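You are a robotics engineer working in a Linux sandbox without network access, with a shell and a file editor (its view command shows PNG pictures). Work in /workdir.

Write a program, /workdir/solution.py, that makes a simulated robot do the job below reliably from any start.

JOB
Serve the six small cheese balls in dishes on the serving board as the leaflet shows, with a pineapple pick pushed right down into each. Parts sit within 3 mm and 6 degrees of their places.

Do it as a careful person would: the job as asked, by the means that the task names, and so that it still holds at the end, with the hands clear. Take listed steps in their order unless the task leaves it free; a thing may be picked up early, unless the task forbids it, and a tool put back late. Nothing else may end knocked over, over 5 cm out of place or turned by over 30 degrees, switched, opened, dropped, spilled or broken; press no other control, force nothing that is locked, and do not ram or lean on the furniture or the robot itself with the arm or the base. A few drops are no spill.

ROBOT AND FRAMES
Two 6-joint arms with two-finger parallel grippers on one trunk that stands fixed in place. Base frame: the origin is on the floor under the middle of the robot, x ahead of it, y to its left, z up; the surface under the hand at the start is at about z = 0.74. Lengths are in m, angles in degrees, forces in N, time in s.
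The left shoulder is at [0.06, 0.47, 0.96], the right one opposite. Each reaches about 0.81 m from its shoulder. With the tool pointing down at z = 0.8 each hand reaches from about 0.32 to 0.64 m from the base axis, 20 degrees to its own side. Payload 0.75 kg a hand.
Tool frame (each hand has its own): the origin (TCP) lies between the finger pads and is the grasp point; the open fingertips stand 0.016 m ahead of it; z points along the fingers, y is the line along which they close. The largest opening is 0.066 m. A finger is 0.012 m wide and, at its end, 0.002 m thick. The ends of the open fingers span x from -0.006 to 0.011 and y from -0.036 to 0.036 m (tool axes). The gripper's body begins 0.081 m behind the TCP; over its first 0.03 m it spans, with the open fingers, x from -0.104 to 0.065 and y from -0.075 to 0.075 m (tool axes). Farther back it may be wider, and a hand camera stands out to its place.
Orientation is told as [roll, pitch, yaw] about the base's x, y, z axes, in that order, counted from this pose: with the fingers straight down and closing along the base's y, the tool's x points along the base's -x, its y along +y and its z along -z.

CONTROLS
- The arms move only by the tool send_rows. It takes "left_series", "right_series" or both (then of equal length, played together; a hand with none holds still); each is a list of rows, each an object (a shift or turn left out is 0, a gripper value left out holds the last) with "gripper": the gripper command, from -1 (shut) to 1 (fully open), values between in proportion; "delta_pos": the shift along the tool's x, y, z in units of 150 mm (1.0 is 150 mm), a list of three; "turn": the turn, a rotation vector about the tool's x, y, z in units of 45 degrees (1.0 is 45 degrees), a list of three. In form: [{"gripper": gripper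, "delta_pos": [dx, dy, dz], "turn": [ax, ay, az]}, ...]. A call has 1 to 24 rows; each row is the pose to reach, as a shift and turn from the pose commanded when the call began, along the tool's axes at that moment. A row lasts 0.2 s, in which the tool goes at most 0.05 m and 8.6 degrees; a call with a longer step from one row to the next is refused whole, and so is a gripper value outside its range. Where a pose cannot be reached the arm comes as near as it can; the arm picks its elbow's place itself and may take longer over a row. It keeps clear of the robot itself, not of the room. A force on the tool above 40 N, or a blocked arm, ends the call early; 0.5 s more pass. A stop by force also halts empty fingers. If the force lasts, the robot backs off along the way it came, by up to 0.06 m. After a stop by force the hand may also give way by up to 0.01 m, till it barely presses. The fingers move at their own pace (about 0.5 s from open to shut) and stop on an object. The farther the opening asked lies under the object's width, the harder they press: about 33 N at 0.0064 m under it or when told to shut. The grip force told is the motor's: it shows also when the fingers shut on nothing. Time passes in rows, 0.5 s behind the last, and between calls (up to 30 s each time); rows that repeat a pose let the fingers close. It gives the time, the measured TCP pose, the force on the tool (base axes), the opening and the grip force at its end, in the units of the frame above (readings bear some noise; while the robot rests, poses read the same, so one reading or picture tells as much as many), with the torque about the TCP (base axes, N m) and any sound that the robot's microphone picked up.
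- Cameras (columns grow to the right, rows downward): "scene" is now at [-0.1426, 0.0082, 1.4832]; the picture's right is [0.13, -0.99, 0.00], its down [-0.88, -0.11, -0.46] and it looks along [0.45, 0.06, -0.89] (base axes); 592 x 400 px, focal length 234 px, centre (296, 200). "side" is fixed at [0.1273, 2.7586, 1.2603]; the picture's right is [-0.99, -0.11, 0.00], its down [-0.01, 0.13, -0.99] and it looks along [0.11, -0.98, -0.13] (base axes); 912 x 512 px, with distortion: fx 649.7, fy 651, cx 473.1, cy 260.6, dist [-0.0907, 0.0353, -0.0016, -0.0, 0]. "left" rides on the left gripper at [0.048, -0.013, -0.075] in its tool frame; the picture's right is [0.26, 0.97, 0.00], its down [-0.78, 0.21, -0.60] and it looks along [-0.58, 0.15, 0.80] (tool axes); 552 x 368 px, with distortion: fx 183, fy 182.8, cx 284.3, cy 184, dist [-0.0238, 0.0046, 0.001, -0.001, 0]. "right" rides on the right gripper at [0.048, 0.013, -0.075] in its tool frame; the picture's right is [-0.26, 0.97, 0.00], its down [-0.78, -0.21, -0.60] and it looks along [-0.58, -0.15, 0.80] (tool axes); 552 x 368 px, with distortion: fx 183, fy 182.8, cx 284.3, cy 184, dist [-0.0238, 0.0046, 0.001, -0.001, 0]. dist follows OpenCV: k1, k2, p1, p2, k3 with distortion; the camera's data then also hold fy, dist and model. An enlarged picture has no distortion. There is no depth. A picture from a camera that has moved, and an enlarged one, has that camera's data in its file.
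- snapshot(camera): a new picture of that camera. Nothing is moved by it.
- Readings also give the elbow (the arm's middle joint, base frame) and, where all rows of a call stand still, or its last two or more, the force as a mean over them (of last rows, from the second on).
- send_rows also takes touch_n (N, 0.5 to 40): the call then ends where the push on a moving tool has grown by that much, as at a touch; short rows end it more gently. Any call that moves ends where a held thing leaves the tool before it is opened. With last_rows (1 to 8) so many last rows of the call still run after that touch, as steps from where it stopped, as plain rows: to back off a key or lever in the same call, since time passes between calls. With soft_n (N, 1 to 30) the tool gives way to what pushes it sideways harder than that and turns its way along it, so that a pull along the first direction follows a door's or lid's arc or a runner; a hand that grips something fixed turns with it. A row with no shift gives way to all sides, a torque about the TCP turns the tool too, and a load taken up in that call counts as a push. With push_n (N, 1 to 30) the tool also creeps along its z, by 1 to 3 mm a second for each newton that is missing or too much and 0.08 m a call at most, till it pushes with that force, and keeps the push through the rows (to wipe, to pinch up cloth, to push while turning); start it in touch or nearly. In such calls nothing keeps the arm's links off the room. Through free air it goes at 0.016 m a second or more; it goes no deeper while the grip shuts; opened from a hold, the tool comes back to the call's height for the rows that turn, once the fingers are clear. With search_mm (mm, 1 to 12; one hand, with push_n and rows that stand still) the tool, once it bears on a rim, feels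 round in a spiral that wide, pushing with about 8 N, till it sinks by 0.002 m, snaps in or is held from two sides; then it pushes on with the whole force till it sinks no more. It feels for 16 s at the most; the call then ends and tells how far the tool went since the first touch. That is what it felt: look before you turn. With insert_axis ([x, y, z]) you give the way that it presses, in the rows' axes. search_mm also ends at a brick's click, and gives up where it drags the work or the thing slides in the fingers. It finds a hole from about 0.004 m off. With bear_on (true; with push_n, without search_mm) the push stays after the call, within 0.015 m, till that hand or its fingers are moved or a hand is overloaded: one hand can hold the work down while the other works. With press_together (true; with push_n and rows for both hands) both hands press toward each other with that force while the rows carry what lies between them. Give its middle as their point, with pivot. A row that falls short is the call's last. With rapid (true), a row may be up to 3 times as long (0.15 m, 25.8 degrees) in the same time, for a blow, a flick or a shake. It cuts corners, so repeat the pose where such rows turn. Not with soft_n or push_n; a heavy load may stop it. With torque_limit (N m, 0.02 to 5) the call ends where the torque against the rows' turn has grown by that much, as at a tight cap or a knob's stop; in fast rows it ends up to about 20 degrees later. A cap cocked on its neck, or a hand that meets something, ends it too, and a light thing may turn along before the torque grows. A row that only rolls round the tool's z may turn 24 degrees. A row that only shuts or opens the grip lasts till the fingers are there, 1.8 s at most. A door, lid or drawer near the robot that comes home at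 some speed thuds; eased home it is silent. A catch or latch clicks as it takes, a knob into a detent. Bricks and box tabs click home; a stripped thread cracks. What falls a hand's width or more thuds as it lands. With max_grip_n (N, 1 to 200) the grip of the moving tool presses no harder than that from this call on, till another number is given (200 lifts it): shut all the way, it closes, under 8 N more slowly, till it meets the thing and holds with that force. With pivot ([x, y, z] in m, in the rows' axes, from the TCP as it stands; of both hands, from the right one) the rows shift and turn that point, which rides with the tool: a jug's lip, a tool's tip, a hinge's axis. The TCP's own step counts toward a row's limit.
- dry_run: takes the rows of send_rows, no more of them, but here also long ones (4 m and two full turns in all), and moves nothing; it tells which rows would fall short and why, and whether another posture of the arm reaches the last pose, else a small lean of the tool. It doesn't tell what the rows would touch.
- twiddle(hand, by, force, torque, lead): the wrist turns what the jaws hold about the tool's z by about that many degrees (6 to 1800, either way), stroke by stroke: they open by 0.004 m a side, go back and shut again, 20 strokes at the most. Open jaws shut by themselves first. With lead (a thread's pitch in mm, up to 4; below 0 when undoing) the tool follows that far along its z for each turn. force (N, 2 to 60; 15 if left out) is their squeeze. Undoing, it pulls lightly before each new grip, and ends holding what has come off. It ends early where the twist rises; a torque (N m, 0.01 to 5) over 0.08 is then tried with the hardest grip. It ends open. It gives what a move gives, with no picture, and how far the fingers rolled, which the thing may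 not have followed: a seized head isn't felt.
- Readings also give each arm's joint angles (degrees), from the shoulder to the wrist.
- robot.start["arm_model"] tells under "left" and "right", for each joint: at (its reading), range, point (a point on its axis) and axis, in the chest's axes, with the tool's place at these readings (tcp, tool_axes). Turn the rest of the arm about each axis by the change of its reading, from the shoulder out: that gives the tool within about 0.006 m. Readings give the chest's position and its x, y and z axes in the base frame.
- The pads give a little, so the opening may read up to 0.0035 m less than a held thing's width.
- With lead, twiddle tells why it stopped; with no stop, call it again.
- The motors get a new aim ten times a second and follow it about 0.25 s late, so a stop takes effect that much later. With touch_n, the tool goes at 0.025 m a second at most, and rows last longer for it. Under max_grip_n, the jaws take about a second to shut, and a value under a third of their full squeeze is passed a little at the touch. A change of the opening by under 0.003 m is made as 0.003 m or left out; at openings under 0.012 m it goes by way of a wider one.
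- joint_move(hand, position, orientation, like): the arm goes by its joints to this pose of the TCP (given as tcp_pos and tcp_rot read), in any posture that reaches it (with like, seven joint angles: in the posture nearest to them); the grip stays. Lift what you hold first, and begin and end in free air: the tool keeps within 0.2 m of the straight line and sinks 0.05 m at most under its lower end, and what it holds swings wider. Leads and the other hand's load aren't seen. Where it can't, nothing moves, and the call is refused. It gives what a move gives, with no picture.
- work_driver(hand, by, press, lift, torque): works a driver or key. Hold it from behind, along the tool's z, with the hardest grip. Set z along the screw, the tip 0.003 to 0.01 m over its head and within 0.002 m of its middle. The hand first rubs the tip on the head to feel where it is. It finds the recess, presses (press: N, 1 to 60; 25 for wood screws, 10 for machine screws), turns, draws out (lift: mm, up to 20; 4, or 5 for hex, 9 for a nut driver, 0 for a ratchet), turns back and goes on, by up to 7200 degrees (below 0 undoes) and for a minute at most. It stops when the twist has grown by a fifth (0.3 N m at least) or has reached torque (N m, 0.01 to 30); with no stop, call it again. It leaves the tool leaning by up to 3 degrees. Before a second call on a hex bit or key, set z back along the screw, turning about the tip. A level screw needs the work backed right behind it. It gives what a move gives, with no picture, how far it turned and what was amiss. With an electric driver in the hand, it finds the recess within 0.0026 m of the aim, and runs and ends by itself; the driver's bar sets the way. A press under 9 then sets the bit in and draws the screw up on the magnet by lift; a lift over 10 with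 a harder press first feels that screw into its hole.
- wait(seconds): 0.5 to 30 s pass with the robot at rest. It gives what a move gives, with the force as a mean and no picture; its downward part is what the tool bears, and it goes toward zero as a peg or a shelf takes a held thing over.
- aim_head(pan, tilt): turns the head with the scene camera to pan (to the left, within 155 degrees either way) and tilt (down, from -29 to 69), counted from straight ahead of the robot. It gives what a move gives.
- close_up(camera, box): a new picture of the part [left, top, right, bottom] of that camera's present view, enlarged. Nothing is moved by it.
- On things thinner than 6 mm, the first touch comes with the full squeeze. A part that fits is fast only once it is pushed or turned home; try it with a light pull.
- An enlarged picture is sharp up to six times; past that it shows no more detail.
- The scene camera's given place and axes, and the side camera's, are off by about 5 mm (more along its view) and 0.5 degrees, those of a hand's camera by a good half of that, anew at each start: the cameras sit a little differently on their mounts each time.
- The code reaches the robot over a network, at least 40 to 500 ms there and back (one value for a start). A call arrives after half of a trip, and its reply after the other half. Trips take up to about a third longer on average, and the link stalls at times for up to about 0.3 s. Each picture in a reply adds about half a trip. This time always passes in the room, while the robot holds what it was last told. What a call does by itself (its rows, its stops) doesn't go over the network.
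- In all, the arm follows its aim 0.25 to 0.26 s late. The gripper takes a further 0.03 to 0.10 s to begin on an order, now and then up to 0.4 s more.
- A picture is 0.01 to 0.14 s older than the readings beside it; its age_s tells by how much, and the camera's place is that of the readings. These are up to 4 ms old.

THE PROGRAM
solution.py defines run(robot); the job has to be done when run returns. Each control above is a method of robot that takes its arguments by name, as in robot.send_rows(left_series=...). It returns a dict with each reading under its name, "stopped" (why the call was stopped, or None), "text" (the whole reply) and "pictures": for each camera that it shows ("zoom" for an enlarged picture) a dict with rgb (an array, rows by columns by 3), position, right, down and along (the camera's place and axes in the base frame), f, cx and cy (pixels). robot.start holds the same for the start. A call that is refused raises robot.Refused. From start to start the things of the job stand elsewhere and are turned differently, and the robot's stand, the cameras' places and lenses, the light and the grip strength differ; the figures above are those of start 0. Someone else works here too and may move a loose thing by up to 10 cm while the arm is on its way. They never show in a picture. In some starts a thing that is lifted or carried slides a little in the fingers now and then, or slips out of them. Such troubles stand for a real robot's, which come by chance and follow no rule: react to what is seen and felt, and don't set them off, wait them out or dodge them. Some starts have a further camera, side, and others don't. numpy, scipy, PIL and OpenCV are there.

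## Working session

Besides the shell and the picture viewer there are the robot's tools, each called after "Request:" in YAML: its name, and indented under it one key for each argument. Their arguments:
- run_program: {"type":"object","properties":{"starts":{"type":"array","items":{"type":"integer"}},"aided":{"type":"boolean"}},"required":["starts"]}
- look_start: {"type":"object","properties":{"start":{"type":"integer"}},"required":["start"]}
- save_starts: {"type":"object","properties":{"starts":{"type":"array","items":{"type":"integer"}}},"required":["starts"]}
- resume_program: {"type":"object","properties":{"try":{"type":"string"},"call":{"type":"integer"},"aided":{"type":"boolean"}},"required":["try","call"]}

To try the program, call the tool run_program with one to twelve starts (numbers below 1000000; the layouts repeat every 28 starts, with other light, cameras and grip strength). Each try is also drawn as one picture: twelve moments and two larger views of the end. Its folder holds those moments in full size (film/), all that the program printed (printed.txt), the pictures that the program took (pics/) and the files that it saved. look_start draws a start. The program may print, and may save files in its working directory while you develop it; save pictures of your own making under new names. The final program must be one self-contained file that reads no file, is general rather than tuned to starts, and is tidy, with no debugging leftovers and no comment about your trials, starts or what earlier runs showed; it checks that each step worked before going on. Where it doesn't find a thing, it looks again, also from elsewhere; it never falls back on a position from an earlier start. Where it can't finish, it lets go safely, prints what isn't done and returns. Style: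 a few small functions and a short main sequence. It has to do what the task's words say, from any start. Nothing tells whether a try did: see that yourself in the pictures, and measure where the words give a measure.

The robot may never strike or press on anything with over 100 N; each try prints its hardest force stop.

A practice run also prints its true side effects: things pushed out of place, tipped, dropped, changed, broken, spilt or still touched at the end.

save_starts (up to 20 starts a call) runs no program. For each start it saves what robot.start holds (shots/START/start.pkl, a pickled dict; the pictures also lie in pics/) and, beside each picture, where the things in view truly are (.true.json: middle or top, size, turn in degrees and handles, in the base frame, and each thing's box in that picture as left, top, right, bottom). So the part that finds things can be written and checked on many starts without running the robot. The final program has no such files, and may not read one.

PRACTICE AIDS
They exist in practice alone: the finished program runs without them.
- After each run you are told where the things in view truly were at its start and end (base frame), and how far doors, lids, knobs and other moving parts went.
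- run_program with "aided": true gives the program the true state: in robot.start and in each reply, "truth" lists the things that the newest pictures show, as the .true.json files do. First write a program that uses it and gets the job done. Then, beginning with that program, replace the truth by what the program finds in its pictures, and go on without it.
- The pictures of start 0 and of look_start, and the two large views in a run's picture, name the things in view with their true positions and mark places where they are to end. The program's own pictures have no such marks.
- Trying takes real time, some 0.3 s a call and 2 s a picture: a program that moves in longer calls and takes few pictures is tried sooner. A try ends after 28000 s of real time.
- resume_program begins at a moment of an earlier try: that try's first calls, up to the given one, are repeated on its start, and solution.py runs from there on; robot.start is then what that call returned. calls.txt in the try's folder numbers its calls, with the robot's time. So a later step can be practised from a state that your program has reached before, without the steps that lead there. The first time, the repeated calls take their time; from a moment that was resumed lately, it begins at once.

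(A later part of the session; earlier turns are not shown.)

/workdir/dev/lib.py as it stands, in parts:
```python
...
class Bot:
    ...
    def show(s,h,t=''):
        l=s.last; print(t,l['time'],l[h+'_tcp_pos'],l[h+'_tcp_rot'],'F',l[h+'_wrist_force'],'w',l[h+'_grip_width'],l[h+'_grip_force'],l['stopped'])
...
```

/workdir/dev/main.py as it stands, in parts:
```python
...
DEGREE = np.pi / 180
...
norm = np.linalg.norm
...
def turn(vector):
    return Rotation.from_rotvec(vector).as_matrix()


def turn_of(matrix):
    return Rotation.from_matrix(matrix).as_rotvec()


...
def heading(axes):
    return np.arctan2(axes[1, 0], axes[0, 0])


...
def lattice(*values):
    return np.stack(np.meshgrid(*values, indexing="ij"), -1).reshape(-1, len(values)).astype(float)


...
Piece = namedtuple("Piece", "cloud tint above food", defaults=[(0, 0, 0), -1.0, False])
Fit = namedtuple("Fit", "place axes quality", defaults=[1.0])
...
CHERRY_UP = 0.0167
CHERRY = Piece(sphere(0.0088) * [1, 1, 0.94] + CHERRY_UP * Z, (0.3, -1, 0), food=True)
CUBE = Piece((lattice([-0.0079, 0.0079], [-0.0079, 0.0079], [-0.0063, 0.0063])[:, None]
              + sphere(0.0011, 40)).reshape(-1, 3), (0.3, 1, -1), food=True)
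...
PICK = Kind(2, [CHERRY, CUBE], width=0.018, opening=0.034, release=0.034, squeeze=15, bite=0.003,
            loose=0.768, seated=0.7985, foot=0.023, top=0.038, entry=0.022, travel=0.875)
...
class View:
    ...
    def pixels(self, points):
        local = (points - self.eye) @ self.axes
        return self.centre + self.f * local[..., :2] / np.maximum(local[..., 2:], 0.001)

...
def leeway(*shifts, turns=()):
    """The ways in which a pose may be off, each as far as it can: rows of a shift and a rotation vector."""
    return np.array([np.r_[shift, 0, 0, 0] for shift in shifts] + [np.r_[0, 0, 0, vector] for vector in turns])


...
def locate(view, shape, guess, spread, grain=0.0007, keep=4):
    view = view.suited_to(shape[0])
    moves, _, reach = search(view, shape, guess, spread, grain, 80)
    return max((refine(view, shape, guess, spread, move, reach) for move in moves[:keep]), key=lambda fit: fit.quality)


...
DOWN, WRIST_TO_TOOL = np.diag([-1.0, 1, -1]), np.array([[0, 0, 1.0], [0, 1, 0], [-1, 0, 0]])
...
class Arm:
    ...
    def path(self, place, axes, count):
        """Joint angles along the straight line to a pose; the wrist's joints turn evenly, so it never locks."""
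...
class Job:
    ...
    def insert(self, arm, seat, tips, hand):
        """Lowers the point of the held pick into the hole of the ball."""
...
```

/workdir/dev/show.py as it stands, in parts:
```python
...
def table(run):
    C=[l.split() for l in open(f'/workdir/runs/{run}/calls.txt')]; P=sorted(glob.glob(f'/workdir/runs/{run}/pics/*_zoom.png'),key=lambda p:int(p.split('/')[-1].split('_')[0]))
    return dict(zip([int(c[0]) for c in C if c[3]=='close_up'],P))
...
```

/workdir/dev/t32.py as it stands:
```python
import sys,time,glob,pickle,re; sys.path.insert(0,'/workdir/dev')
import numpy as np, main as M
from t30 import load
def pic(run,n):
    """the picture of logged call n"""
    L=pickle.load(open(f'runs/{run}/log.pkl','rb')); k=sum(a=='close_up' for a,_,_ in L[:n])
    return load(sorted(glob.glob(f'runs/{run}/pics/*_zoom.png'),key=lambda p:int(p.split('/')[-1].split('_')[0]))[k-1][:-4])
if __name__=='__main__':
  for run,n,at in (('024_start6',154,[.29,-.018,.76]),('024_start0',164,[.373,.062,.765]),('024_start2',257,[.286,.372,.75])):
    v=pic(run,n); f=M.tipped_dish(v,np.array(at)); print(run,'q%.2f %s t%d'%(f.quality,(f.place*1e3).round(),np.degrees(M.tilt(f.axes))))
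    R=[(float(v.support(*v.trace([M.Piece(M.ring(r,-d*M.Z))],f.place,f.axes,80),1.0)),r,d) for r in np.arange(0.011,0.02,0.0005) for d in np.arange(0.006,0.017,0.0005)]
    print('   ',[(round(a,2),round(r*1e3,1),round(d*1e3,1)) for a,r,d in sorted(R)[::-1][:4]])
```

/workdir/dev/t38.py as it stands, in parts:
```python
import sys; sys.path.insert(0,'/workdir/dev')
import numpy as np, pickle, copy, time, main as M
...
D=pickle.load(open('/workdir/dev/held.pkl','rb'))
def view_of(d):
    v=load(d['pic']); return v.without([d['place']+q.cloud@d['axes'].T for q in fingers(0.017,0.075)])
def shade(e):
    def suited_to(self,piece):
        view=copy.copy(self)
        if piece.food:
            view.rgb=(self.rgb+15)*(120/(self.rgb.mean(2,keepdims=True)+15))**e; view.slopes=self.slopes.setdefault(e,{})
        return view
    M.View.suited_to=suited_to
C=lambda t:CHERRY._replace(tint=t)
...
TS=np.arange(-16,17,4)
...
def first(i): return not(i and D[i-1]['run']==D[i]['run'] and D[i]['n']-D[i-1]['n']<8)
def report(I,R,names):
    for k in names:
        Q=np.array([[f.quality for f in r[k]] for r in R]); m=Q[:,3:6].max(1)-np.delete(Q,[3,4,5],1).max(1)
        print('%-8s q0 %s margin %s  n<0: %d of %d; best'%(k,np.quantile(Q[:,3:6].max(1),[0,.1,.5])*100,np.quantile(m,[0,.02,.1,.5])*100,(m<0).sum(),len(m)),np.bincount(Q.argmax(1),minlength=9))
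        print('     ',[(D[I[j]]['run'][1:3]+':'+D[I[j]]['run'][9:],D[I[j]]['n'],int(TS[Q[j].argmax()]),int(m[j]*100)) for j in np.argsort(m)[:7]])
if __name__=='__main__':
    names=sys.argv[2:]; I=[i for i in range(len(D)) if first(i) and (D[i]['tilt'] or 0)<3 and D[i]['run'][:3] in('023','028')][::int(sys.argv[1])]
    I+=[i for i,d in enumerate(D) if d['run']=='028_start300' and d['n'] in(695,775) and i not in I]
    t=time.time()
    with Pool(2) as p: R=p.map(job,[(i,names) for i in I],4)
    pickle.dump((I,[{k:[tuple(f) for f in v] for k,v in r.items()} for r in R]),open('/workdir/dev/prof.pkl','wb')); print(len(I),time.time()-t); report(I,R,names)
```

```bash
cd /workdir/dev; cat > t40.py <<'E'
import sys; sys.path.insert(0,'/workdir/dev')
from t38 import *
import t38, cv2
def classes(rgb,kind):
    r,g,b=np.moveaxis(np.log(cv2.GaussianBlur(rgb,(0,0),0.7)+6),-1,0)
    red=np.clip((r-g-0.45)/0.4,0,1); yellow=np.clip((g-b-0.55)/0.4,0,1)*(1-red)*np.clip((r-g+0.15)/0.1,0,1)
    if kind=='hyb': yellow=(g-b)*0.7
    return (np.dstack([red,yellow,0*red])*60+90).astype(np.float32)
def variant(v,k):
    shade(0.6); w=v; shape=[CHERRY,CUBE]
    if k in('cls','hyb'):
        shade(0); w=copy.copy(v); w.slopes={}; w.rgb=classes(v.rgb,k); shape=[CHERRY._replace(tint=(1,0.05,0)),CUBE._replace(tint=(0,1,0))]
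    elif k!='now':
        e,t=map(float,k.split('/')); shade(e); shape=[C((1,-t,0)),CUBE]
    return w,shape
def prof(d,names):
    v=view_of(d); p=d['place']; x,y,z=d['axes'].T; up=turn(heading(d['axes']@DOWN)*Z); R={}
    for k in names:
        w,shape=variant(v,k)
        R[k]=[locate(w,shape,Fit(p-0.003*z,turn(t*DEGREE*y)@up),leeway(0.006*x,0.0015*y,0.006*z),keep=2) for t in TS]
    return R
def job2(a): return prof(D[a[0]],a[1])
if __name__=='__main__':
    names=sys.argv[2:]; I=[i for i in range(len(D)) if first(i) and (D[i]['tilt'] or 0)<3 and D[i]['run'][:3] in('023','028')][::int(sys.argv[1])]
    I+=[i for i,d in enumerate(D) if d['run']=='028_start300' and d['n'] in(695,775) and i not in I]
    t=time.time()
    with Pool(2) as p: R=p.map(job2,[(i,names) for i in I],4)
    pickle.dump((I,[{k:[tuple(f) for f in v] for k,v in r.items()} for r in R]),open('/workdir/dev/prof.pkl','wb')); print(len(I),time.time()-t); report(I,R,names)
    for k in names: print(k,np.array([100*f.quality for f in R[-1][k]]),np.median([[100*f.quality for f in r[k]] for r in R],0))
E
timeout 550 python3 t40.py 2 now cls hyb 0.6/0.6 0.85/0.6 0.85/0.3 1/0.3
```

```text
77 89.73629927635193
now      q0 [27.1 35.1 56.7] margin [-26.1 -21.5 -13.6   1.9]  n<0: 28 of 77; best [15  6  3  9 25 15  2  2  0]
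      [('28:300', 802, -16, -26), ('28:300', 909, -16, -22), ('28:287', 524, -16, -20), ('28:300', 775, -16, -18), ('23:196', 705, -16, -17), ('23:196', 523, -16, -17), ('23:219', 572, -16, -16)]
cls      q0 [17.2 27.3 40.6] margin [-14.6 -11.2  -7.8   0.9]  n<0: 34 of 77; best [12  4 10 22 13  8  5  2  1]
      [('28:290', 711, -16, -14), ('28:288', 586, -16, -11), ('28:287', 605, -8, -10), ('28:287', 524, -8, -10), ('23:196', 705, -8, -9), ('28:287', 682, -8, -9), ('23:201', 575, 16, -8)]
hyb      q0 [20.5 29.8 40. ] margin [-15.1 -11.9  -8.4  -0.2]  n<0: 40 of 77; best [11 10  6  8 19 10  9  1  3]
      [('28:297', 506, 16, -15), ('28:287', 524, -16, -12), ('23:218', 635, 12, -11), ('23:209', 514, -16, -9), ('28:300', 802, -16, -9), ('28:300', 695, -16, -9), ('28:288', 709, -12, -9)]
0.6/0.6  q0 [26.9 38.1 48.5] margin [-12.7  -8.1  -4.3   3. ]  n<0: 24 of 77; best [ 5  3 12 20 23 10  2  2  0]
      [('28:300', 695, -16, -12), ('28:296', 664, 12, -8), ('28:287', 682, -8, -7), ('23:211', 814, -8, -6), ('23:198', 564, -8, -6), ('28:287', 605, -8, -6), ('28:300', 909, -16, -4)]
0.85/0.6 q0 [29.9 37.7 54.3] margin [-14.7 -12.1  -6.6   2. ]  n<0: 26 of 77; best [ 8  5  5 14 19 18  5  3  0]
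      [('28:300', 1024, -16, -14), ('28:300', 909, -12, -12), ('28:300', 695, -16, -11), ('28:300', 802, -16, -10), ('28:287', 524, -16, -9), ('28:287', 682, -16, -9), ('23:196', 583, -12, -7)]
0.85/0.3 q0 [30.2 37.7 53.5] margin [-13.5 -10.8  -6.5   1.8]  n<0: 24 of 77; best [ 7  3  7 14 20 19  4  3  0]
      [('28:300', 1024, -16, -13), ('28:300', 695, -16, -11), ('28:300', 909, -12, -10), ('28:287', 682, -8, -8), ('28:287', 524, -16, -8), ('28:287', 605, -12, -7), ('28:296', 664, 12, -7)]
1/0.3    q0 [25.8 34.2 51.3] margin [-16.6 -13.1  -6.8   1.9]  n<0: 27 of 77; best [ 9  2  5 11 17 22  9  2  0]
      [('28:300', 1024, -16, -16), ('28:300', 695, -16, -13), ('28:300', 909, -16, -12), ('28:287', 682, -8, -12), ('28:287', 524, -16, -11), ('28:300', 802, -16, -10), ('28:287', 605, -8, -8)]
now [58.6 43.8 27.1 33.9 39.8 38.5 33.4 25.  18.2] [48.  45.5 42.9 48.1 55.3 54.  47.5 39.6 34.3]
cls [28.  22.5 26.7 35.1 30.1 24.1 23.6 17.8 12.4] [33.7 32.6 34.4 37.3 36.3 33.3 31.1 27.4 28.6]
hyb [32.2 25.  14.6 31.  29.7 26.3 17.9 20.2 21.3] [34.5 34.6 34.  35.2 38.5 36.7 32.8 30.3 28.4]
0.6/0.6 [39.5 29.8 32.4 40.7 41.2 38.  33.8 25.3 20.5] [35.4 37.4 43.5 46.2 47.1 43.5 39.3 32.7 29.2]
0.85/0.6 [42.9 35.5 28.8 40.8 38.4 37.5 32.3 26.4 20.1] [40.7 41.3 43.6 48.5 51.9 50.2 45.2 38.1 34.2]
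0.85/0.3 [39.9 33.4 28.7 40.7 38.4 37.5 32.3 26.3 20.3] [39.8 39.9 43.5 47.3 50.4 49.5 44.3 37.9 33.9]
1/0.3 [39.1 28.7 13.9 37.3 33.  28.  26.  21.7 12.5] [39.3 39.4 40.1 44.9 47.9 48.3 43.6 37.4 34.1]
```

```bash
cd /workdir/dev; cat > t43.py <<'E'
import sys; sys.path.insert(0,'/workdir/dev')
from t40 import *
I=[i for i in range(len(D)) if first(i) and (D[i]['tilt'] or 0)<3 and D[i]['run'][:3] in('023','028')]
def one(i):
    d=D[i]; v=view_of(d); p=d['place']; x,y,z=d['axes'].T; up=turn(heading(d['axes']@DOWN)*Z); shade(0.6)
    # cube alone, then cherry alone with free radius
    f=locate(v,PICK.shape,Fit(p-0.003*z,up),leeway(0.006*x,0.002*y,0.006*z))
    r,g,b=np.moveaxis(np.log(cv2.GaussianBlur(v.rgb,(0,0),0.7)+6),-1,0); m=(r-g>0.6).astype(np.uint8)
    m=cv2.morphologyEx(m,cv2.MORPH_CLOSE,np.ones((5,5),np.uint8)); n,lab=cv2.connectedComponents(m)
    c=f.place+CHERRY_UP*Z; u=v.pixels(c).astype(int); mm=(lab==np.bincount(lab[u[1]-8:u[1]+8,u[0]-8:u[0]+8].ravel()).argmax()).astype(np.uint8)
    cs=max(cv2.findContours(mm,cv2.RETR_EXTERNAL,cv2.CHAIN_APPROX_NONE)[0],key=len)[:,0].astype(float)
    rays=np.c_[(cs-v.centre)/v.f,np.ones(len(cs))]@v.axes.T; t=(c-v.eye)/norm(c-v.eye); P=v.eye+rays*(norm(c-v.eye)/(rays@t))[:,None]-c
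    e1=Z-t*t[2]; e1/=norm(e1); e2=np.cross(t,e1); a,b=P@e1*1e3,P@e2*1e3
    return [a.min(),a.max(),b.min(),b.max(),f.quality*100,norm(c-v.eye)*1e3,np.degrees(np.arccos(-t[2]))]
if __name__=='__main__':
    with Pool(2) as p: R=np.array(p.map(one,I,4))
    last=None
    for i,r in list(zip(I,R))[-78:-20]: print(D[i]['run'],D[i]['n'],D[i]['side'][0],r,'size %.1f x %.1f'%(r[1]-r[0],r[3]-r[2]))
E
timeout 550 python3 t43.py
```

```text
028_start283 731 r [-9.4  8.1 -9.   8.9 56.6 88.  55.7] size 17.6 x 17.9
028_start283 816 r [ -8.7  12.7 -13.    9.3  52.9  85.5  54.1] size 21.4 x 22.4
028_start283 848 r [ -8.6   9.1 -10.1   9.2  50.   85.   54.5] size 17.7 x 19.3
028_start284 448 r [-8.5  8.4 -8.4  9.2 60.3 85.6 53.7] size 16.9 x 17.5
028_start284 476 l [-8.5  6.5 -9.1  8.9 61.3 87.3 56.3] size 15.0 x 18.0
028_start284 509 r [-8.6  8.3 -8.1  9.4 58.6 86.1 53.5] size 16.9 x 17.5
028_start284 533 l [-8.3 13.2 -9.  12.4 59.  85.7 53.9] size 21.4 x 21.4
028_start284 578 r [-8.1  8.8 -8.5  8.8 57.4 88.8 66.9] size 16.8 x 17.3
028_start284 608 r [ -7.9  14.1 -12.2   9.9  56.1  89.9  53.8] size 22.0 x 22.0
028_start284 693 r [-8.3  8.6 -8.8  9.4 53.1 84.6 55.2] size 16.9 x 18.2
028_start287 524 r [-9.8 13.6 -9.3 10.  30.  90.8 57.1] size 23.4 x 19.3
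028_start287 565 r [-5.8 14.1 -8.1  9.3 27.1 87.5 55.5] size 19.9 x 17.3
028_start287 605 r [-10.2   5.6  -6.5   9.5  23.2  89.5  56.5] size 15.8 x 16.0
028_start287 646 r [-10.2   5.8  -6.9   9.6  19.8  89.4  57.6] size 16.1 x 16.5
028_start287 682 r [-7.7  8.1 -7.4  8.9 35.8 89.  55.3] size 15.7 x 16.3
028_start288 557 r [-8.6  6.6 -8.4  8.5 46.3 92.7 60.4] size 15.2 x 16.9
028_start288 586 l [-9.   6.3 -9.7  7.7 51.  89.9 56.9] size 15.3 x 17.4
028_start288 622 r [-9.3  5.6 -8.4  8.  35.9 91.8 60. ] size 14.9 x 16.4
028_start288 649 l [-8.   6.2 -9.4  7.7 51.3 91.6 52.8] size 14.2 x 17.2
028_start288 681 r [-8.5  6.9 -8.5  8.  28.8 92.1 59.9] size 15.4 x 16.6
028_start288 709 l [-8.1  9.4 -9.3 11.8 52.2 90.7 52.7] size 17.5 x 21.1
028_start288 743 r [ -8.6   6.9 -12.    7.9  29.6  92.6  59.6] size 15.5 x 19.9
028_start288 781 r [ -8.    7.7 -11.    8.6  47.   94.4  66. ] size 15.7 x 19.7
028_start288 854 r [-8.   6.6 -9.8  8.7 50.6 94.7 71.6] size 14.6 x 18.5
028_start290 446 r [ -8.3   6.1 -10.1   9.5  57.8  90.6  54.9] size 14.4 x 19.6
028_start290 471 l [-8.3  6.2 -9.2 10.  62.6 90.4 55.2] size 14.5 x 19.2
028_start290 541 r [-8.6  7.9 -8.3  9.4 58.1 91.3 56.9] size 16.6 x 17.7
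028_start290 586 r [ -8.2  10.8 -10.7   9.2  57.4  89.7  53.8] size 18.9 x 19.9
028_start290 648 r [-8.1  6.7 -8.1  9.  55.7 91.7 61.4] size 14.9 x 17.1
028_start290 682 r [ -8.1  12.1 -12.2   9.3  50.5  91.   55.4] size 20.2 x 21.5
028_start290 711 r [ -8.2  11.5 -10.6   9.3  54.3  90.4  54.7] size 19.7 x 19.9
028_start291 563 r [-8.7  8.1 -8.7  9.2 59.6 89.5 54.4] size 16.8 x 17.9
028_start291 592 l [-8.5  6.2 -9.4  8.4 54.6 90.6 55.1] size 14.8 x 17.9
028_start291 626 r [-8.4  8.2 -8.5  9.4 58.2 88.3 61.4] size 16.6 x 17.9
028_start291 646 r [-8.4  8.  -8.7  9.3 58.4 88.2 61.2] size 16.4 x 18.0
028_start291 726 r [ -8.7   9.8 -12.2   9.1  59.9  88.4  55.3] size 18.4 x 21.3
028_start291 777 r [ -8.6  12.4 -12.7   9.   56.7  89.4  55.2] size 21.0 x 21.8
028_start291 880 r [ -8.6  10.6 -10.7   9.2  60.4  88.2  54. ] size 19.2 x 20.0
028_start292 474 r [-8.8  7.2 -8.4  8.9 55.  89.1 54.7] size 16.0 x 17.3
028_start292 500 l [-8.9  6.1 -9.6  9.8 57.5 92.  56.4] size 15.1 x 19.4
028_start292 534 r [-8.4  5.2 -8.6  8.8 62.7 94.1 60.8] size 13.7 x 17.4
028_start292 567 r [-8.5  7.1 -8.5  8.6 57.6 92.3 58.5] size 15.6 x 17.1
028_start292 608 r [ -8.7  11.  -11.9   8.8  58.8  92.7  53.4] size 19.8 x 20.6
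028_start292 639 r [-8.6  7.4 -9.6  8.8 54.2 92.2 54.8] size 16.0 x 18.3
028_start292 667 r [-8.3  7.8 -8.7  9.  59.7 91.6 60.4] size 16.1 x 17.7
028_start294 777 r [-8.8  6.1 -8.9  8.8 59.8 85.3 47.6] size 14.9 x 17.7
028_start294 929 r [-8.5  7.8 -8.7  8.9 58.4 85.  53.8] size 16.3 x 17.6
028_start294 1006 r [-8.7  6.8 -8.8  8.9 57.8 84.6 53. ] size 15.6 x 17.6
028_start294 1071 r [-8.6  7.8 -8.8  8.7 57.  85.1 54.4] size 16.4 x 17.5
028_start294 1204 r [-8.5  7.7 -8.6  8.8 57.4 86.7 53.2] size 16.2 x 17.4
028_start296 601 r [ -8.8   6.4 -10.4   9.2  59.8  89.3  58. ] size 15.2 x 19.6
028_start296 629 l [ -8.9   6.2 -10.1   9.3  53.5  90.6  53.2] size 15.1 x 19.4
028_start296 664 r [-8.1  8.2 -9.7  8.1 44.3 87.7 53.3] size 16.3 x 17.8
028_start296 730 r [ -8.9  14.  -13.6   9.2  57.3  89.3  58.3] size 22.9 x 22.9
028_start296 776 r [ -8.7   9.7 -12.4   9.1  55.4  90.7  58.7] size 18.5 x 21.5
028_start296 811 r [-8.6  6.9 -9.   9.2 56.2 89.4 64.7] size 15.5 x 18.1
028_start296 892 r [ -8.9   9.6 -12.4   9.4  59.   88.1  59.3] size 18.5 x 21.8
028_start297 479 r [ -8.9  13.8 -14.    9.1  61.2  88.4  57.7] size 22.6 x 23.1
```

```bash
cd /workdir/dev; python3 - <<'E'
s=open('t40.py').read()
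s=s.replace("""    elif k!='now':
""","""    elif k[0] in 'cCd':
        face=Piece(lattice([0.009*SIGN(v)],[-0.008,0.008],[-0.0069,0.0069]),(1,1,-1),food=True)
        P={'c':CHERRY,'C':C((1,-.6,0)),'d':C((1,-.6,0)),'u':CUBE,'f':face,'p':POINT,'P':POINT._replace(tint=(1,1,0))}
        shape=[P[c] for c in k if c!='d']
    elif k!='now':
""").replace("def variant(v,k):","def variant(v,k,SIGN=None):").replace("variant(v,k)\n","variant(v,k,lambda v:np.sign((v.eye-p)@up[:,0]))\n")
open('t40.py','w').write(s)
E
timeout 570 python3 t40.py 2 cup cuppp Cuppp cuf Cuf Cufpp dufpp CufPP
```

```text
77 106.28633427619934
cup      q0 [24.8 34.1 53. ] margin [-26.8 -21.  -16.3   0.1]  n<0: 38 of 77; best [21  8  2  8 15 16  5  2  0]
      [('28:300', 802, -16, -26), ('28:287', 524, -16, -21), ('23:219', 572, -16, -20), ('23:196', 705, -16, -19), ('28:300', 695, -16, -19), ('28:287', 682, -16, -18), ('28:300', 909, -16, -18)]
cuppp    q0 [18.9 33.8 47.4] margin [-33.1 -26.1 -16.7  -3.1]  n<0: 46 of 77; best [22 12  0  3 14 14  7  4  1]
      [('28:300', 695, -16, -33), ('28:287', 524, -16, -29), ('28:287', 605, -16, -22), ('28:288', 586, -16, -22), ('28:287', 682, -16, -21), ('23:219', 572, -16, -19), ('28:290', 711, -12, -18)]
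Cuppp    q0 [23.9 32.9 44.3] margin [-21.2 -12.2  -9.2   1.3]  n<0: 32 of 77; best [ 6  8  2  7 18 20  9  6  1]
      [('28:296', 664, 12, -21), ('28:290', 446, -12, -12), ('23:218', 576, 12, -11), ('28:300', 695, -16, -10), ('28:287', 524, -16, -10), ('23:198', 626, -12, -9), ('28:287', 605, -8, -9)]
cuf      q0 [29.4 35.  49.1] margin [-13.5 -11.3  -7.9  -0.2]  n<0: 40 of 77; best [19  0  5  6 13 18  6  6  4]
      [('28:300', 802, -16, -13), ('28:288', 709, -16, -12), ('28:300', 695, -16, -10), ('28:300', 1024, -16, -9), ('28:288', 781, 12, -9), ('23:202', 574, -8, -9), ('28:300', 909, -16, -8)]
Cuf      q0 [26.4 32.1 42.6] margin [-10.6  -9.6  -6.1   0.3]  n<0: 36 of 77; best [ 7  0 12 15 13 13  3  8  6]
      [('23:209', 514, 16, -10), ('28:287', 682, -8, -9), ('28:288', 781, 12, -9), ('23:198', 461, 16, -9), ('28:296', 664, 12, -8), ('28:290', 711, -16, -6), ('23:211', 459, 8, -6)]
Cufpp    q0 [22.6 31.9 41. ] margin [-19.4 -11.3  -6.6  -0.4]  n<0: 40 of 77; best [ 6  3  6  8 13 16 15  6  4]
      [('28:296', 664, 12, -19), ('28:292', 667, 12, -12), ('23:221', 400, 8, -10), ('28:287', 682, -12, -9), ('28:288', 781, 16, -8), ('28:287', 605, -8, -7), ('28:300', 695, -16, -7)]
dufpp    q0 [15.8 26.2 34. ] margin [-18.8 -18.  -12.9  -3.5]  n<0: 62 of 77; best [ 4  1  1  0  1 14 32 14 10]
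      [('28:300', 638, 16, -18), ('28:296', 664, 12, -18), ('23:201', 575, 16, -17), ('23:218', 576, 12, -17), ('28:300', 802, 16, -16), ('28:290', 648, 16, -15), ('23:209', 514, 12, -14)]
CufPP    q0 [20.8 26.  35.8] margin [-14.8 -13.7  -7.4  -0.9]  n<0: 48 of 77; best [11  6 11  9  8 12  9  6  5]
      [('23:209', 641, -16, -14), ('28:300', 802, -16, -14), ('28:300', 695, -16, -13), ('28:297', 572, -12, -11), ('28:287', 682, -8, -9), ('23:218', 576, 8, -8), ('28:287', 605, -8, -7)]
cup [57.8 41.5 38.3 36.3 42.2 40.5 30.7 24.7 19.7] [46.7 43.  38.6 45.6 51.3 48.8 44.2 37.2 30.5]
cuppp [55.  35.  33.8 36.9 42.8 43.4 36.  22.9 17.3] [46.  41.6 34.6 39.4 43.9 43.9 42.7 34.9 27.2]
Cuppp [38.9 20.6 26.1 40.7 43.9 45.9 34.1 21.2 17.7] [34.5 35.7 31.7 38.2 41.1 42.1 39.3 31.7 23.8]
cuf [47.8 35.2 31.9 36.5 40.9 40.  29.8 27.8 31.5] [39.1 37.7 37.9 42.  47.3 46.2 42.1 38.3 38.3]
Cuf [34.4 32.1 37.  38.2 42.2 39.3 29.4 24.9 31.2] [31.5 34.  36.  39.7 41.3 40.1 34.6 34.5 32.6]
Cufpp [33.6 23.  31.4 38.2 41.8 41.3 34.5 27.9 27.3] [30.9 30.9 32.4 37.1 37.7 38.7 35.8 33.6 26.9]
dufpp [35.9 29.7 30.8 38.3 37.7 37.  41.2 33.4 33.4] [22.3 20.2 21.5 25.1 28.8 33.7 36.2 33.4 28.9]
CufPP [33.6 24.8 26.8 28.3 32.9 30.  27.1 20.  23.9] [30.8 30.6 29.5 32.5 33.6 31.5 30.2 26.6 23.7]
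```

```bash
cd /workdir/dev; cat > t44.py <<'E'
import sys; sys.path.insert(0,'/workdir/dev')
from t38 import *
S={'now':PICK.shape,'t.6':[C((1,-.6,0)),CUBE],'t.75':[C((1,-.75,0)),CUBE],'t.4':[C((1,-.4,0)),CUBE]}
def one(a):
    i,t,k=a; d=D[i]; v=view_of(d); p=d['place']; x,y,z=d['axes'].T; up=turn(heading(d['axes']@DOWN)*Z)
    g=Fit(p-0.003*z,turn(t*DEGREE*y)@up); shifts,turns=[0.007*x,0.0015*y,0.007*z],[15*DEGREE*y,5*DEGREE*np.cross(y,Z)]
    plain=locate(v,S[k],g,leeway(*shifts)); tu=locate(v,S[k],plain,leeway(*np.multiply(shifts,.7),turns=turns),0.001)
    ang=lambda f:np.degrees(turn_of(f.axes@up.T)@y)
    return [plain.quality,tu.quality,ang(tu),*(up.T@(plain.place-p)*1e3)]
if __name__=='__main__':
    I=[i for i in range(len(D)) if first(i) and (D[i]['tilt'] or 0)<3 and D[i]['run'][:3] in('023','028')]
    base=None
    for k in S:
      for t in(0,-12,12):
        with Pool(2) as p: r=np.array(p.map(one,[(i,t,k) for i in I],4))
        if t==0:
            base=r if base is None else base
            print(k,'q',np.quantile(r[:,0],[0,.05,.5])*100,'place med',np.median(r[:,3:],0),'sd',r[:,3:].std(0),'vs now: med',np.median(r[:,3:]-base[:,3:],0),'q90',np.quantile(abs(r[:,3:]-base[:,3:]),.9,axis=0))
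        print('   guess',t,*['th%.2f %s'%(th,np.histogram(abs(np.where(r[:,1]>r[:,0]+th,r[:,2],t)),[0,3,6,9,40])[0]) for th in(.03,.06,.09,.12)])
E
timeout 570 python3 t44.py
```

```text
now q [21.1 28.8 55.5] place med [0.  0.  1.6] sd [2.  0.3 2.4] vs now: med [0. 0. 0.] q90 [0. 0. 0.]
   guess 0 th0.03 [120   9   4  19] th0.06 [124   6   4  18] th0.09 [125   6   4  17] th0.12 [129   5   3  15]
   guess -12 th0.03 [42 40  9 61] th0.06 [32 37  6 77] th0.09 [22 29  4 97] th0.12 [ 15  21   2 114]
   guess 12 th0.03 [50 47 24 31] th0.06 [49 37 14 52] th0.09 [44 23  6 79] th0.12 [40 17  1 94]
t.6 q [17.4 31.9 47.4] place med [ 0.2 -0.   1.5] sd [1.8 0.3 2.1] vs now: med [ 0.1 -0.  -0.1] q90 [1.6 0.3 1.9]
   guess 0 th0.03 [121  23   4   4] th0.06 [128  18   3   3] th0.09 [133  14   3   2] th0.12 [142   6   3   1]
   guess -12 th0.03 [36 38 27 51] th0.06 [33 31 20 68] th0.09 [27 22 11 92] th0.12 [ 23  17   5 107]
   guess 12 th0.03 [59 51 15 27] th0.06 [56 43  7 46] th0.09 [51 33  5 63] th0.12 [41 18  3 90]
t.75 q [20.6 31.7 51.6] place med [ 0.1 -0.   1.4] sd [1.9 0.3 2.2] vs now: med [ 0.1 -0.  -0.1] q90 [0.9 0.2 0.9]
   guess 0 th0.03 [125  18   6   3] th0.06 [133  13   4   2] th0.09 [139   8   4   1] th0.12 [143   6   3   0]
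   guess -12 th0.03 [32 37 39 44] th0.06 [32 33 25 62] th0.09 [27 25 18 82] th0.12 [ 24  17  10 101]
   guess 12 th0.03 [61 45 16 30] th0.06 [58 34  8 52] th0.09 [53 27  4 68] th0.12 [46 18  4 84]
t.4 q [19.  25.7 43.3] place med [ 0.1 -0.1  1.6] sd [1.6 0.3 1.7] vs now: med [ 0.1 -0.1 -0.1] q90 [2.4 0.5 2.6]
   guess 0 th0.03 [119  14   8  11] th0.06 [127   8   8   9] th0.09 [132   5   7   8] th0.12 [140   2   5   5]
   guess -12 th0.03 [38 32 16 66] th0.06 [31 27 12 82] th0.09 [ 28  16   8 100] th0.12 [ 26  11   5 110]
   guess 12 th0.03 [65 40 10 37] th0.06 [61 33  8 50] th0.09 [56 28  3 65] th0.12 [49 22  1 80]
```

```bash
cd /workdir; head -3 runs/028_start300/calls.txt | cut -c1-250; grep -n -i -E "stop|40 N" runs/028_start300/calls.txt | cut -c1-250 | head; tail -3 runs/028_start300/calls.txt | cut -c1-200; cat dev/show.py; cat dev/t35.py | head -30
```

```text
1 2.0 s joint_move
2 3.4 s joint_move
3 4.5 s aim_head
1304 2657.0 s send_rows
1305 2658.5 s send_rows
1306 2659.4 s joint_move
"""show.py RUN cols scale call... : montage of the pictures of those calls (a-b: all pictures in the range)"""
import sys,glob,cv2,numpy as np
def table(run):
    C=[l.split() for l in open(f'/workdir/runs/{run}/calls.txt')]; P=sorted(glob.glob(f'/workdir/runs/{run}/pics/*_zoom.png'),key=lambda p:int(p.split('/')[-1].split('_')[0]))
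    return dict(zip([int(c[0]) for c in C if c[3]=='close_up'],P))
if __name__=='__main__':
    T=table(sys.argv[1]); cols=int(sys.argv[2]); sc=float(sys.argv[3]); ns=[]
    for a in sys.argv[4:]:
        lo,hi=map(int,(a.split('-')*2)[:2]); ns+=[n for n in T if lo<=n<=hi]
    w,h=int(552*sc),int(372*sc); ims=[]
    for n in ns:
        im=cv2.resize(cv2.imread(T[n]),(w,h),interpolation=cv2.INTER_AREA); cv2.putText(im,str(n),(3,16),0,0.55,(0,255,255),1,cv2.LINE_AA); ims.append(im)
    ims+=[np.zeros_like(ims[0])]*(-len(ims)%cols)
    cv2.imwrite('/workdir/pics/m.png',np.vstack([np.hstack(ims[i:i+cols]) for i in range(0,len(ims),cols)]))
import sys,time; sys.path.insert(0,'/workdir/dev')
import numpy as np, main as M, pickle
from t32 import pic
np.set_printoptions(suppress=True,precision=1,linewidth=190)
def mk(board,yaw,leaf,lyaw,layers):
    j=M.Job.__new__(M.Job); j.board=M.Fit(np.array(board),M.turn(np.radians(yaw)*M.Z)); j.leaflet=M.Fit(np.array(leaf),M.turn(np.radians(lyaw)*M.Z)); j.mistaken=[]; j.layers=layers
    j.parts=[]; j.troubles=0; j.chance=np.random.default_rng(0); j.arms=[]; j.snapped=set(); j.checks=M.Counter(); j.goal=None
    for s in M.SHOULDERS:
        a=M.Arm.__new__(M.Arm); a.side=s; a.shoulder=M.SHOULDERS[s]; a.errors=np.zeros(12); a.load=None; j.arms.append(a)
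    return j
if __name__=='__main__':
  j=mk([.40,.037,.758],6,[.692,.112,.74],0,[3,3,3,3,3,2])
  v=pic('027_start12',872); P=[p for p in j.parts_in(v,M.PICK)]+[p for p in j.parts_in(pic('027_start12',871),M.PICK)]
  for p in P:
    print(p.place*1e3,np.degrees(M.tilt(p.axes)),np.degrees(np.arctan2(p.axes[1,2],p.axes[0,2])))
    if M.tilt(p.axes)>1:
        for a in j.arms: print(a.side,j.postures(a,M.PICK,p.place,p.axes,M.ALL_LEANS)[0])
```

```bash
cd /workdir; python3 dev/show.py 028_start300 7 0.4 1090-1306; ls runs/028_start300; python3 - <<'E'
import sys; sys.path.insert(0,'dev'); import show
print([n for n in show.table('028_start300') if n>=1090])
E
```

```text
calls.txt
film
film.png
pics
printed.txt
solution.py
[1105, 1106, 1107, 1108, 1113, 1130, 1131, 1132, 1133, 1138, 1158, 1159, 1160, 1161, 1166, 1183, 1184, 1185, 1186, 1191, 1206, 1207, 1208, 1209, 1214, 1231, 1232, 1233, 1234, 1239, 1258, 1259, 1260, 1261, 1266, 1283, 1284, 1285, 1286, 1291]
```

View /workdir/pics/m.png

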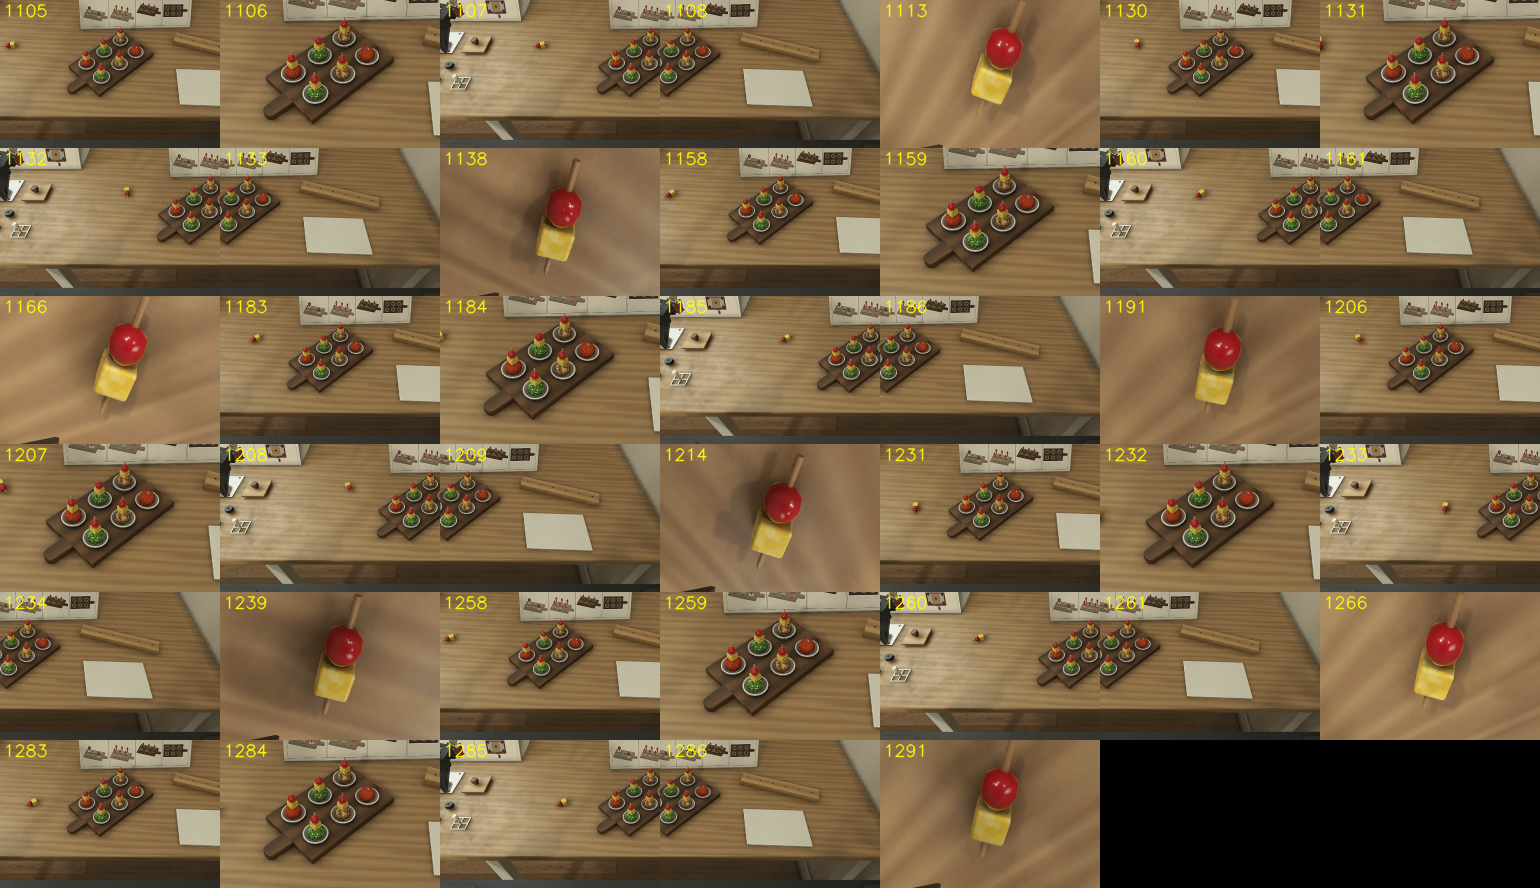

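```bash
cd /workdir; python3 dev/show.py 028_start300 9 0.32 772-1104; python3 - <<'E'
C=[l.split() for l in open('/workdir/runs/028_start300/calls.txt')]
print(' '.join('%s%s'%(c[0],{'close_up':'p','send_rows':'','joint_move':'J'}[c[3]]) for c in C[770:1105] if c[3]!='send_rows'))
E
```

```text
773p 775p 780p 787p 792J 793p 794p 795p 796p 800p 802p 804p 811p 816J 817p 818p 819p 820p 824p 826p 829p 835p 853J 854p 855p 856p 857p 862p 863p 887J 888p 889p 890p 891p 896p 907p 909p 915p 923p 927p 930p 931p 934p 935p 943p 947p 951p 955p 957p 961p 964p 965p 969J 974p 975p 982p 984p 987p 988p 992J 997p 1005p 1007p 1015J 1016p 1017p 1018p 1019p 1022p 1024p 1032J 1033p 1034p 1035p 1036p 1039p 1041p 1046p 1048p 1051p 1056p 1059p 1060p 1064J 1065p 1066p 1067p 1068p 1070p 1072J 1074p 1076J 1079p 1083p 1084p 1104J 1105p
```

View /workdir/pics/m.png

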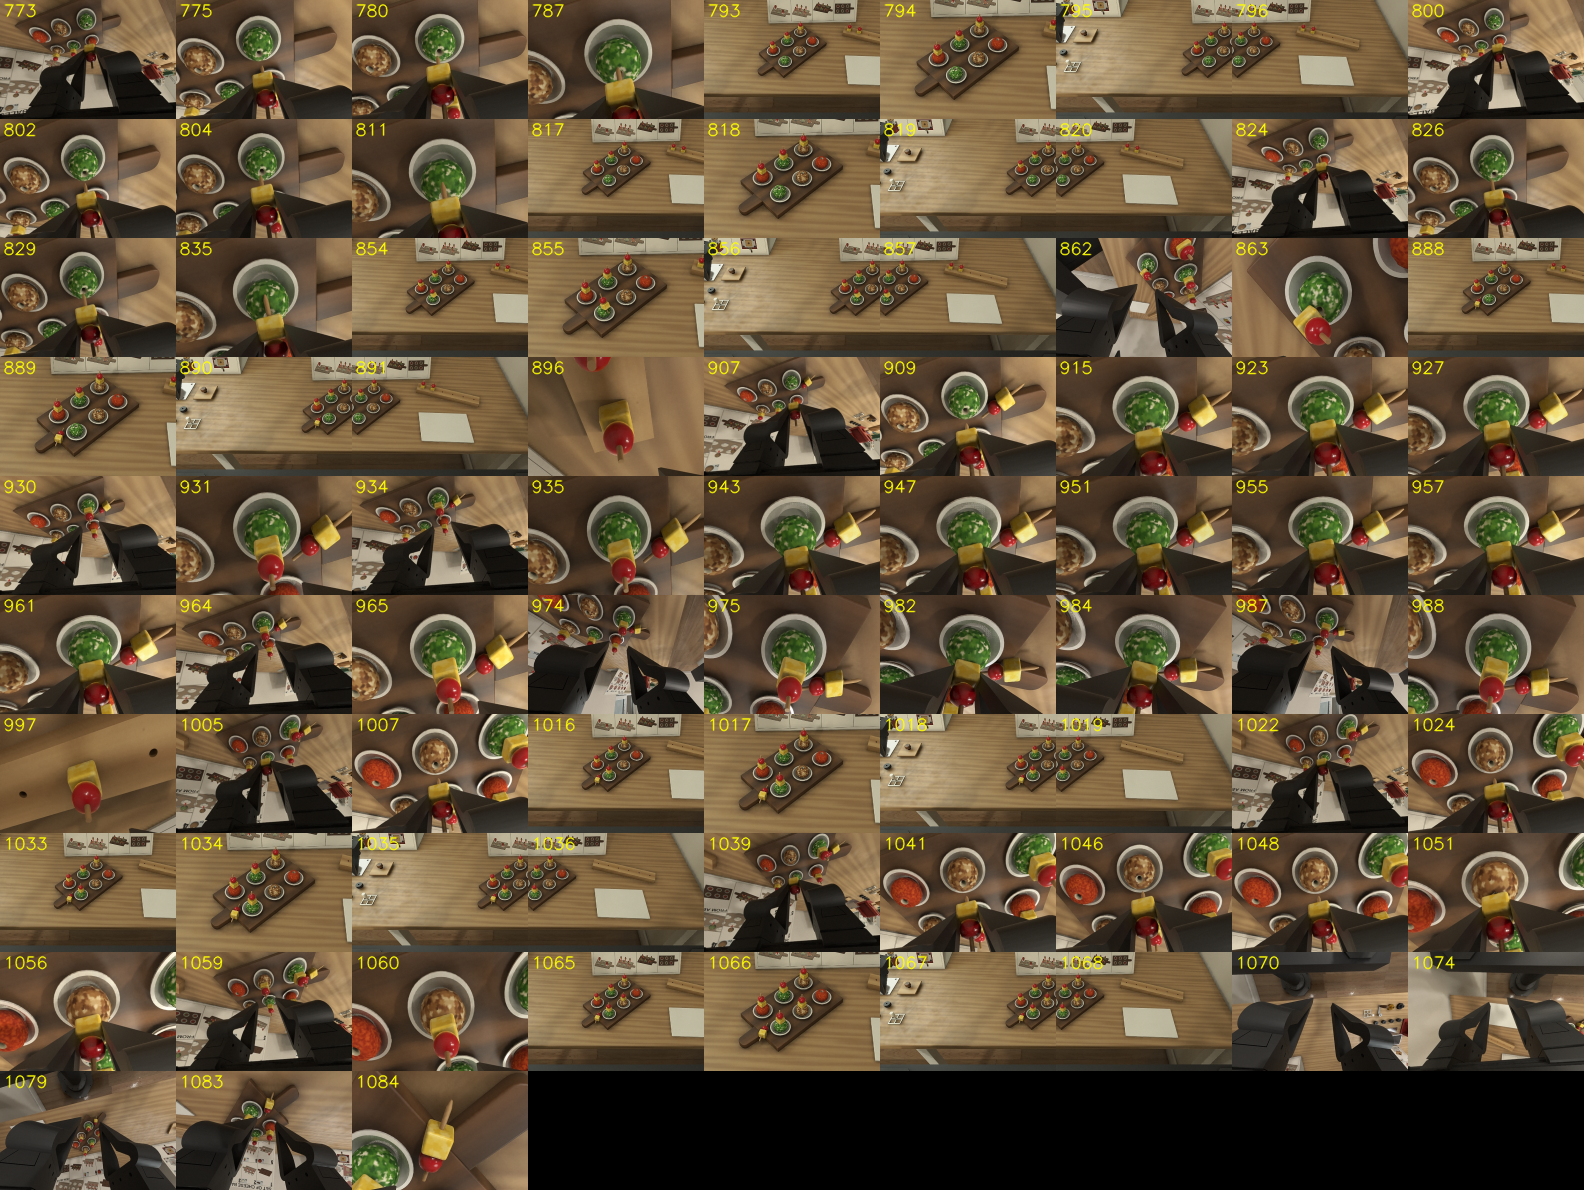

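```bash
cd /workdir; cat dev/t32.py | head -20; python3 - <<'E'
import sys; sys.path.insert(0,'dev'); import show
print([n for n in show.table('028_start281')][-75:])
E
python3 dev/show.py 028_start281 4 0.72 $(python3 - <<'E'
import sys; sys.path.insert(0,'dev'); import show
L=[n for n in show.table('028_start281')]; print(*L[-16:])
E
)
```

```text
import sys,time,glob,pickle,re; sys.path.insert(0,'/workdir/dev')
import numpy as np, main as M
from t30 import load
def pic(run,n):
    """the picture of logged call n"""
    L=pickle.load(open(f'runs/{run}/log.pkl','rb')); k=sum(a=='close_up' for a,_,_ in L[:n])
    return load(sorted(glob.glob(f'runs/{run}/pics/*_zoom.png'),key=lambda p:int(p.split('/')[-1].split('_')[0]))[k-1][:-4])
if __name__=='__main__':
  for run,n,at in (('024_start6',154,[.29,-.018,.76]),('024_start0',164,[.373,.062,.765]),('024_start2',257,[.286,.372,.75])):
    v=pic(run,n); f=M.tipped_dish(v,np.array(at)); print(run,'q%.2f %s t%d'%(f.quality,(f.place*1e3).round(),np.degrees(M.tilt(f.axes))))
    R=[(float(v.support(*v.trace([M.Piece(M.ring(r,-d*M.Z))],f.place,f.axes,80),1.0)),r,d) for r in np.arange(0.011,0.02,0.0005) for d in np.arange(0.006,0.017,0.0005)]
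    print('   ',[(round(a,2),round(r*1e3,1),round(d*1e3,1)) for a,r,d in sorted(R)[::-1][:4]])
[234, 237, 238, 245, 246, 247, 248, 252, 253, 256, 257, 274, 275, 276, 277, 279, 283, 288, 294, 300, 306, 312, 313, 314, 315, 317, 321, 326, 332, 337, 344, 345, 346, 347, 349, 353, 358, 364, 369, 376, 377, 378, 379, 381, 385, 386, 392, 393, 394, 395, 397, 401, 406, 412, 418, 424, 430, 431, 432, 433, 435, 439, 444, 450, 456, 462, 468, 469, 470, 471, 473, 477, 482, 488, 493]
```

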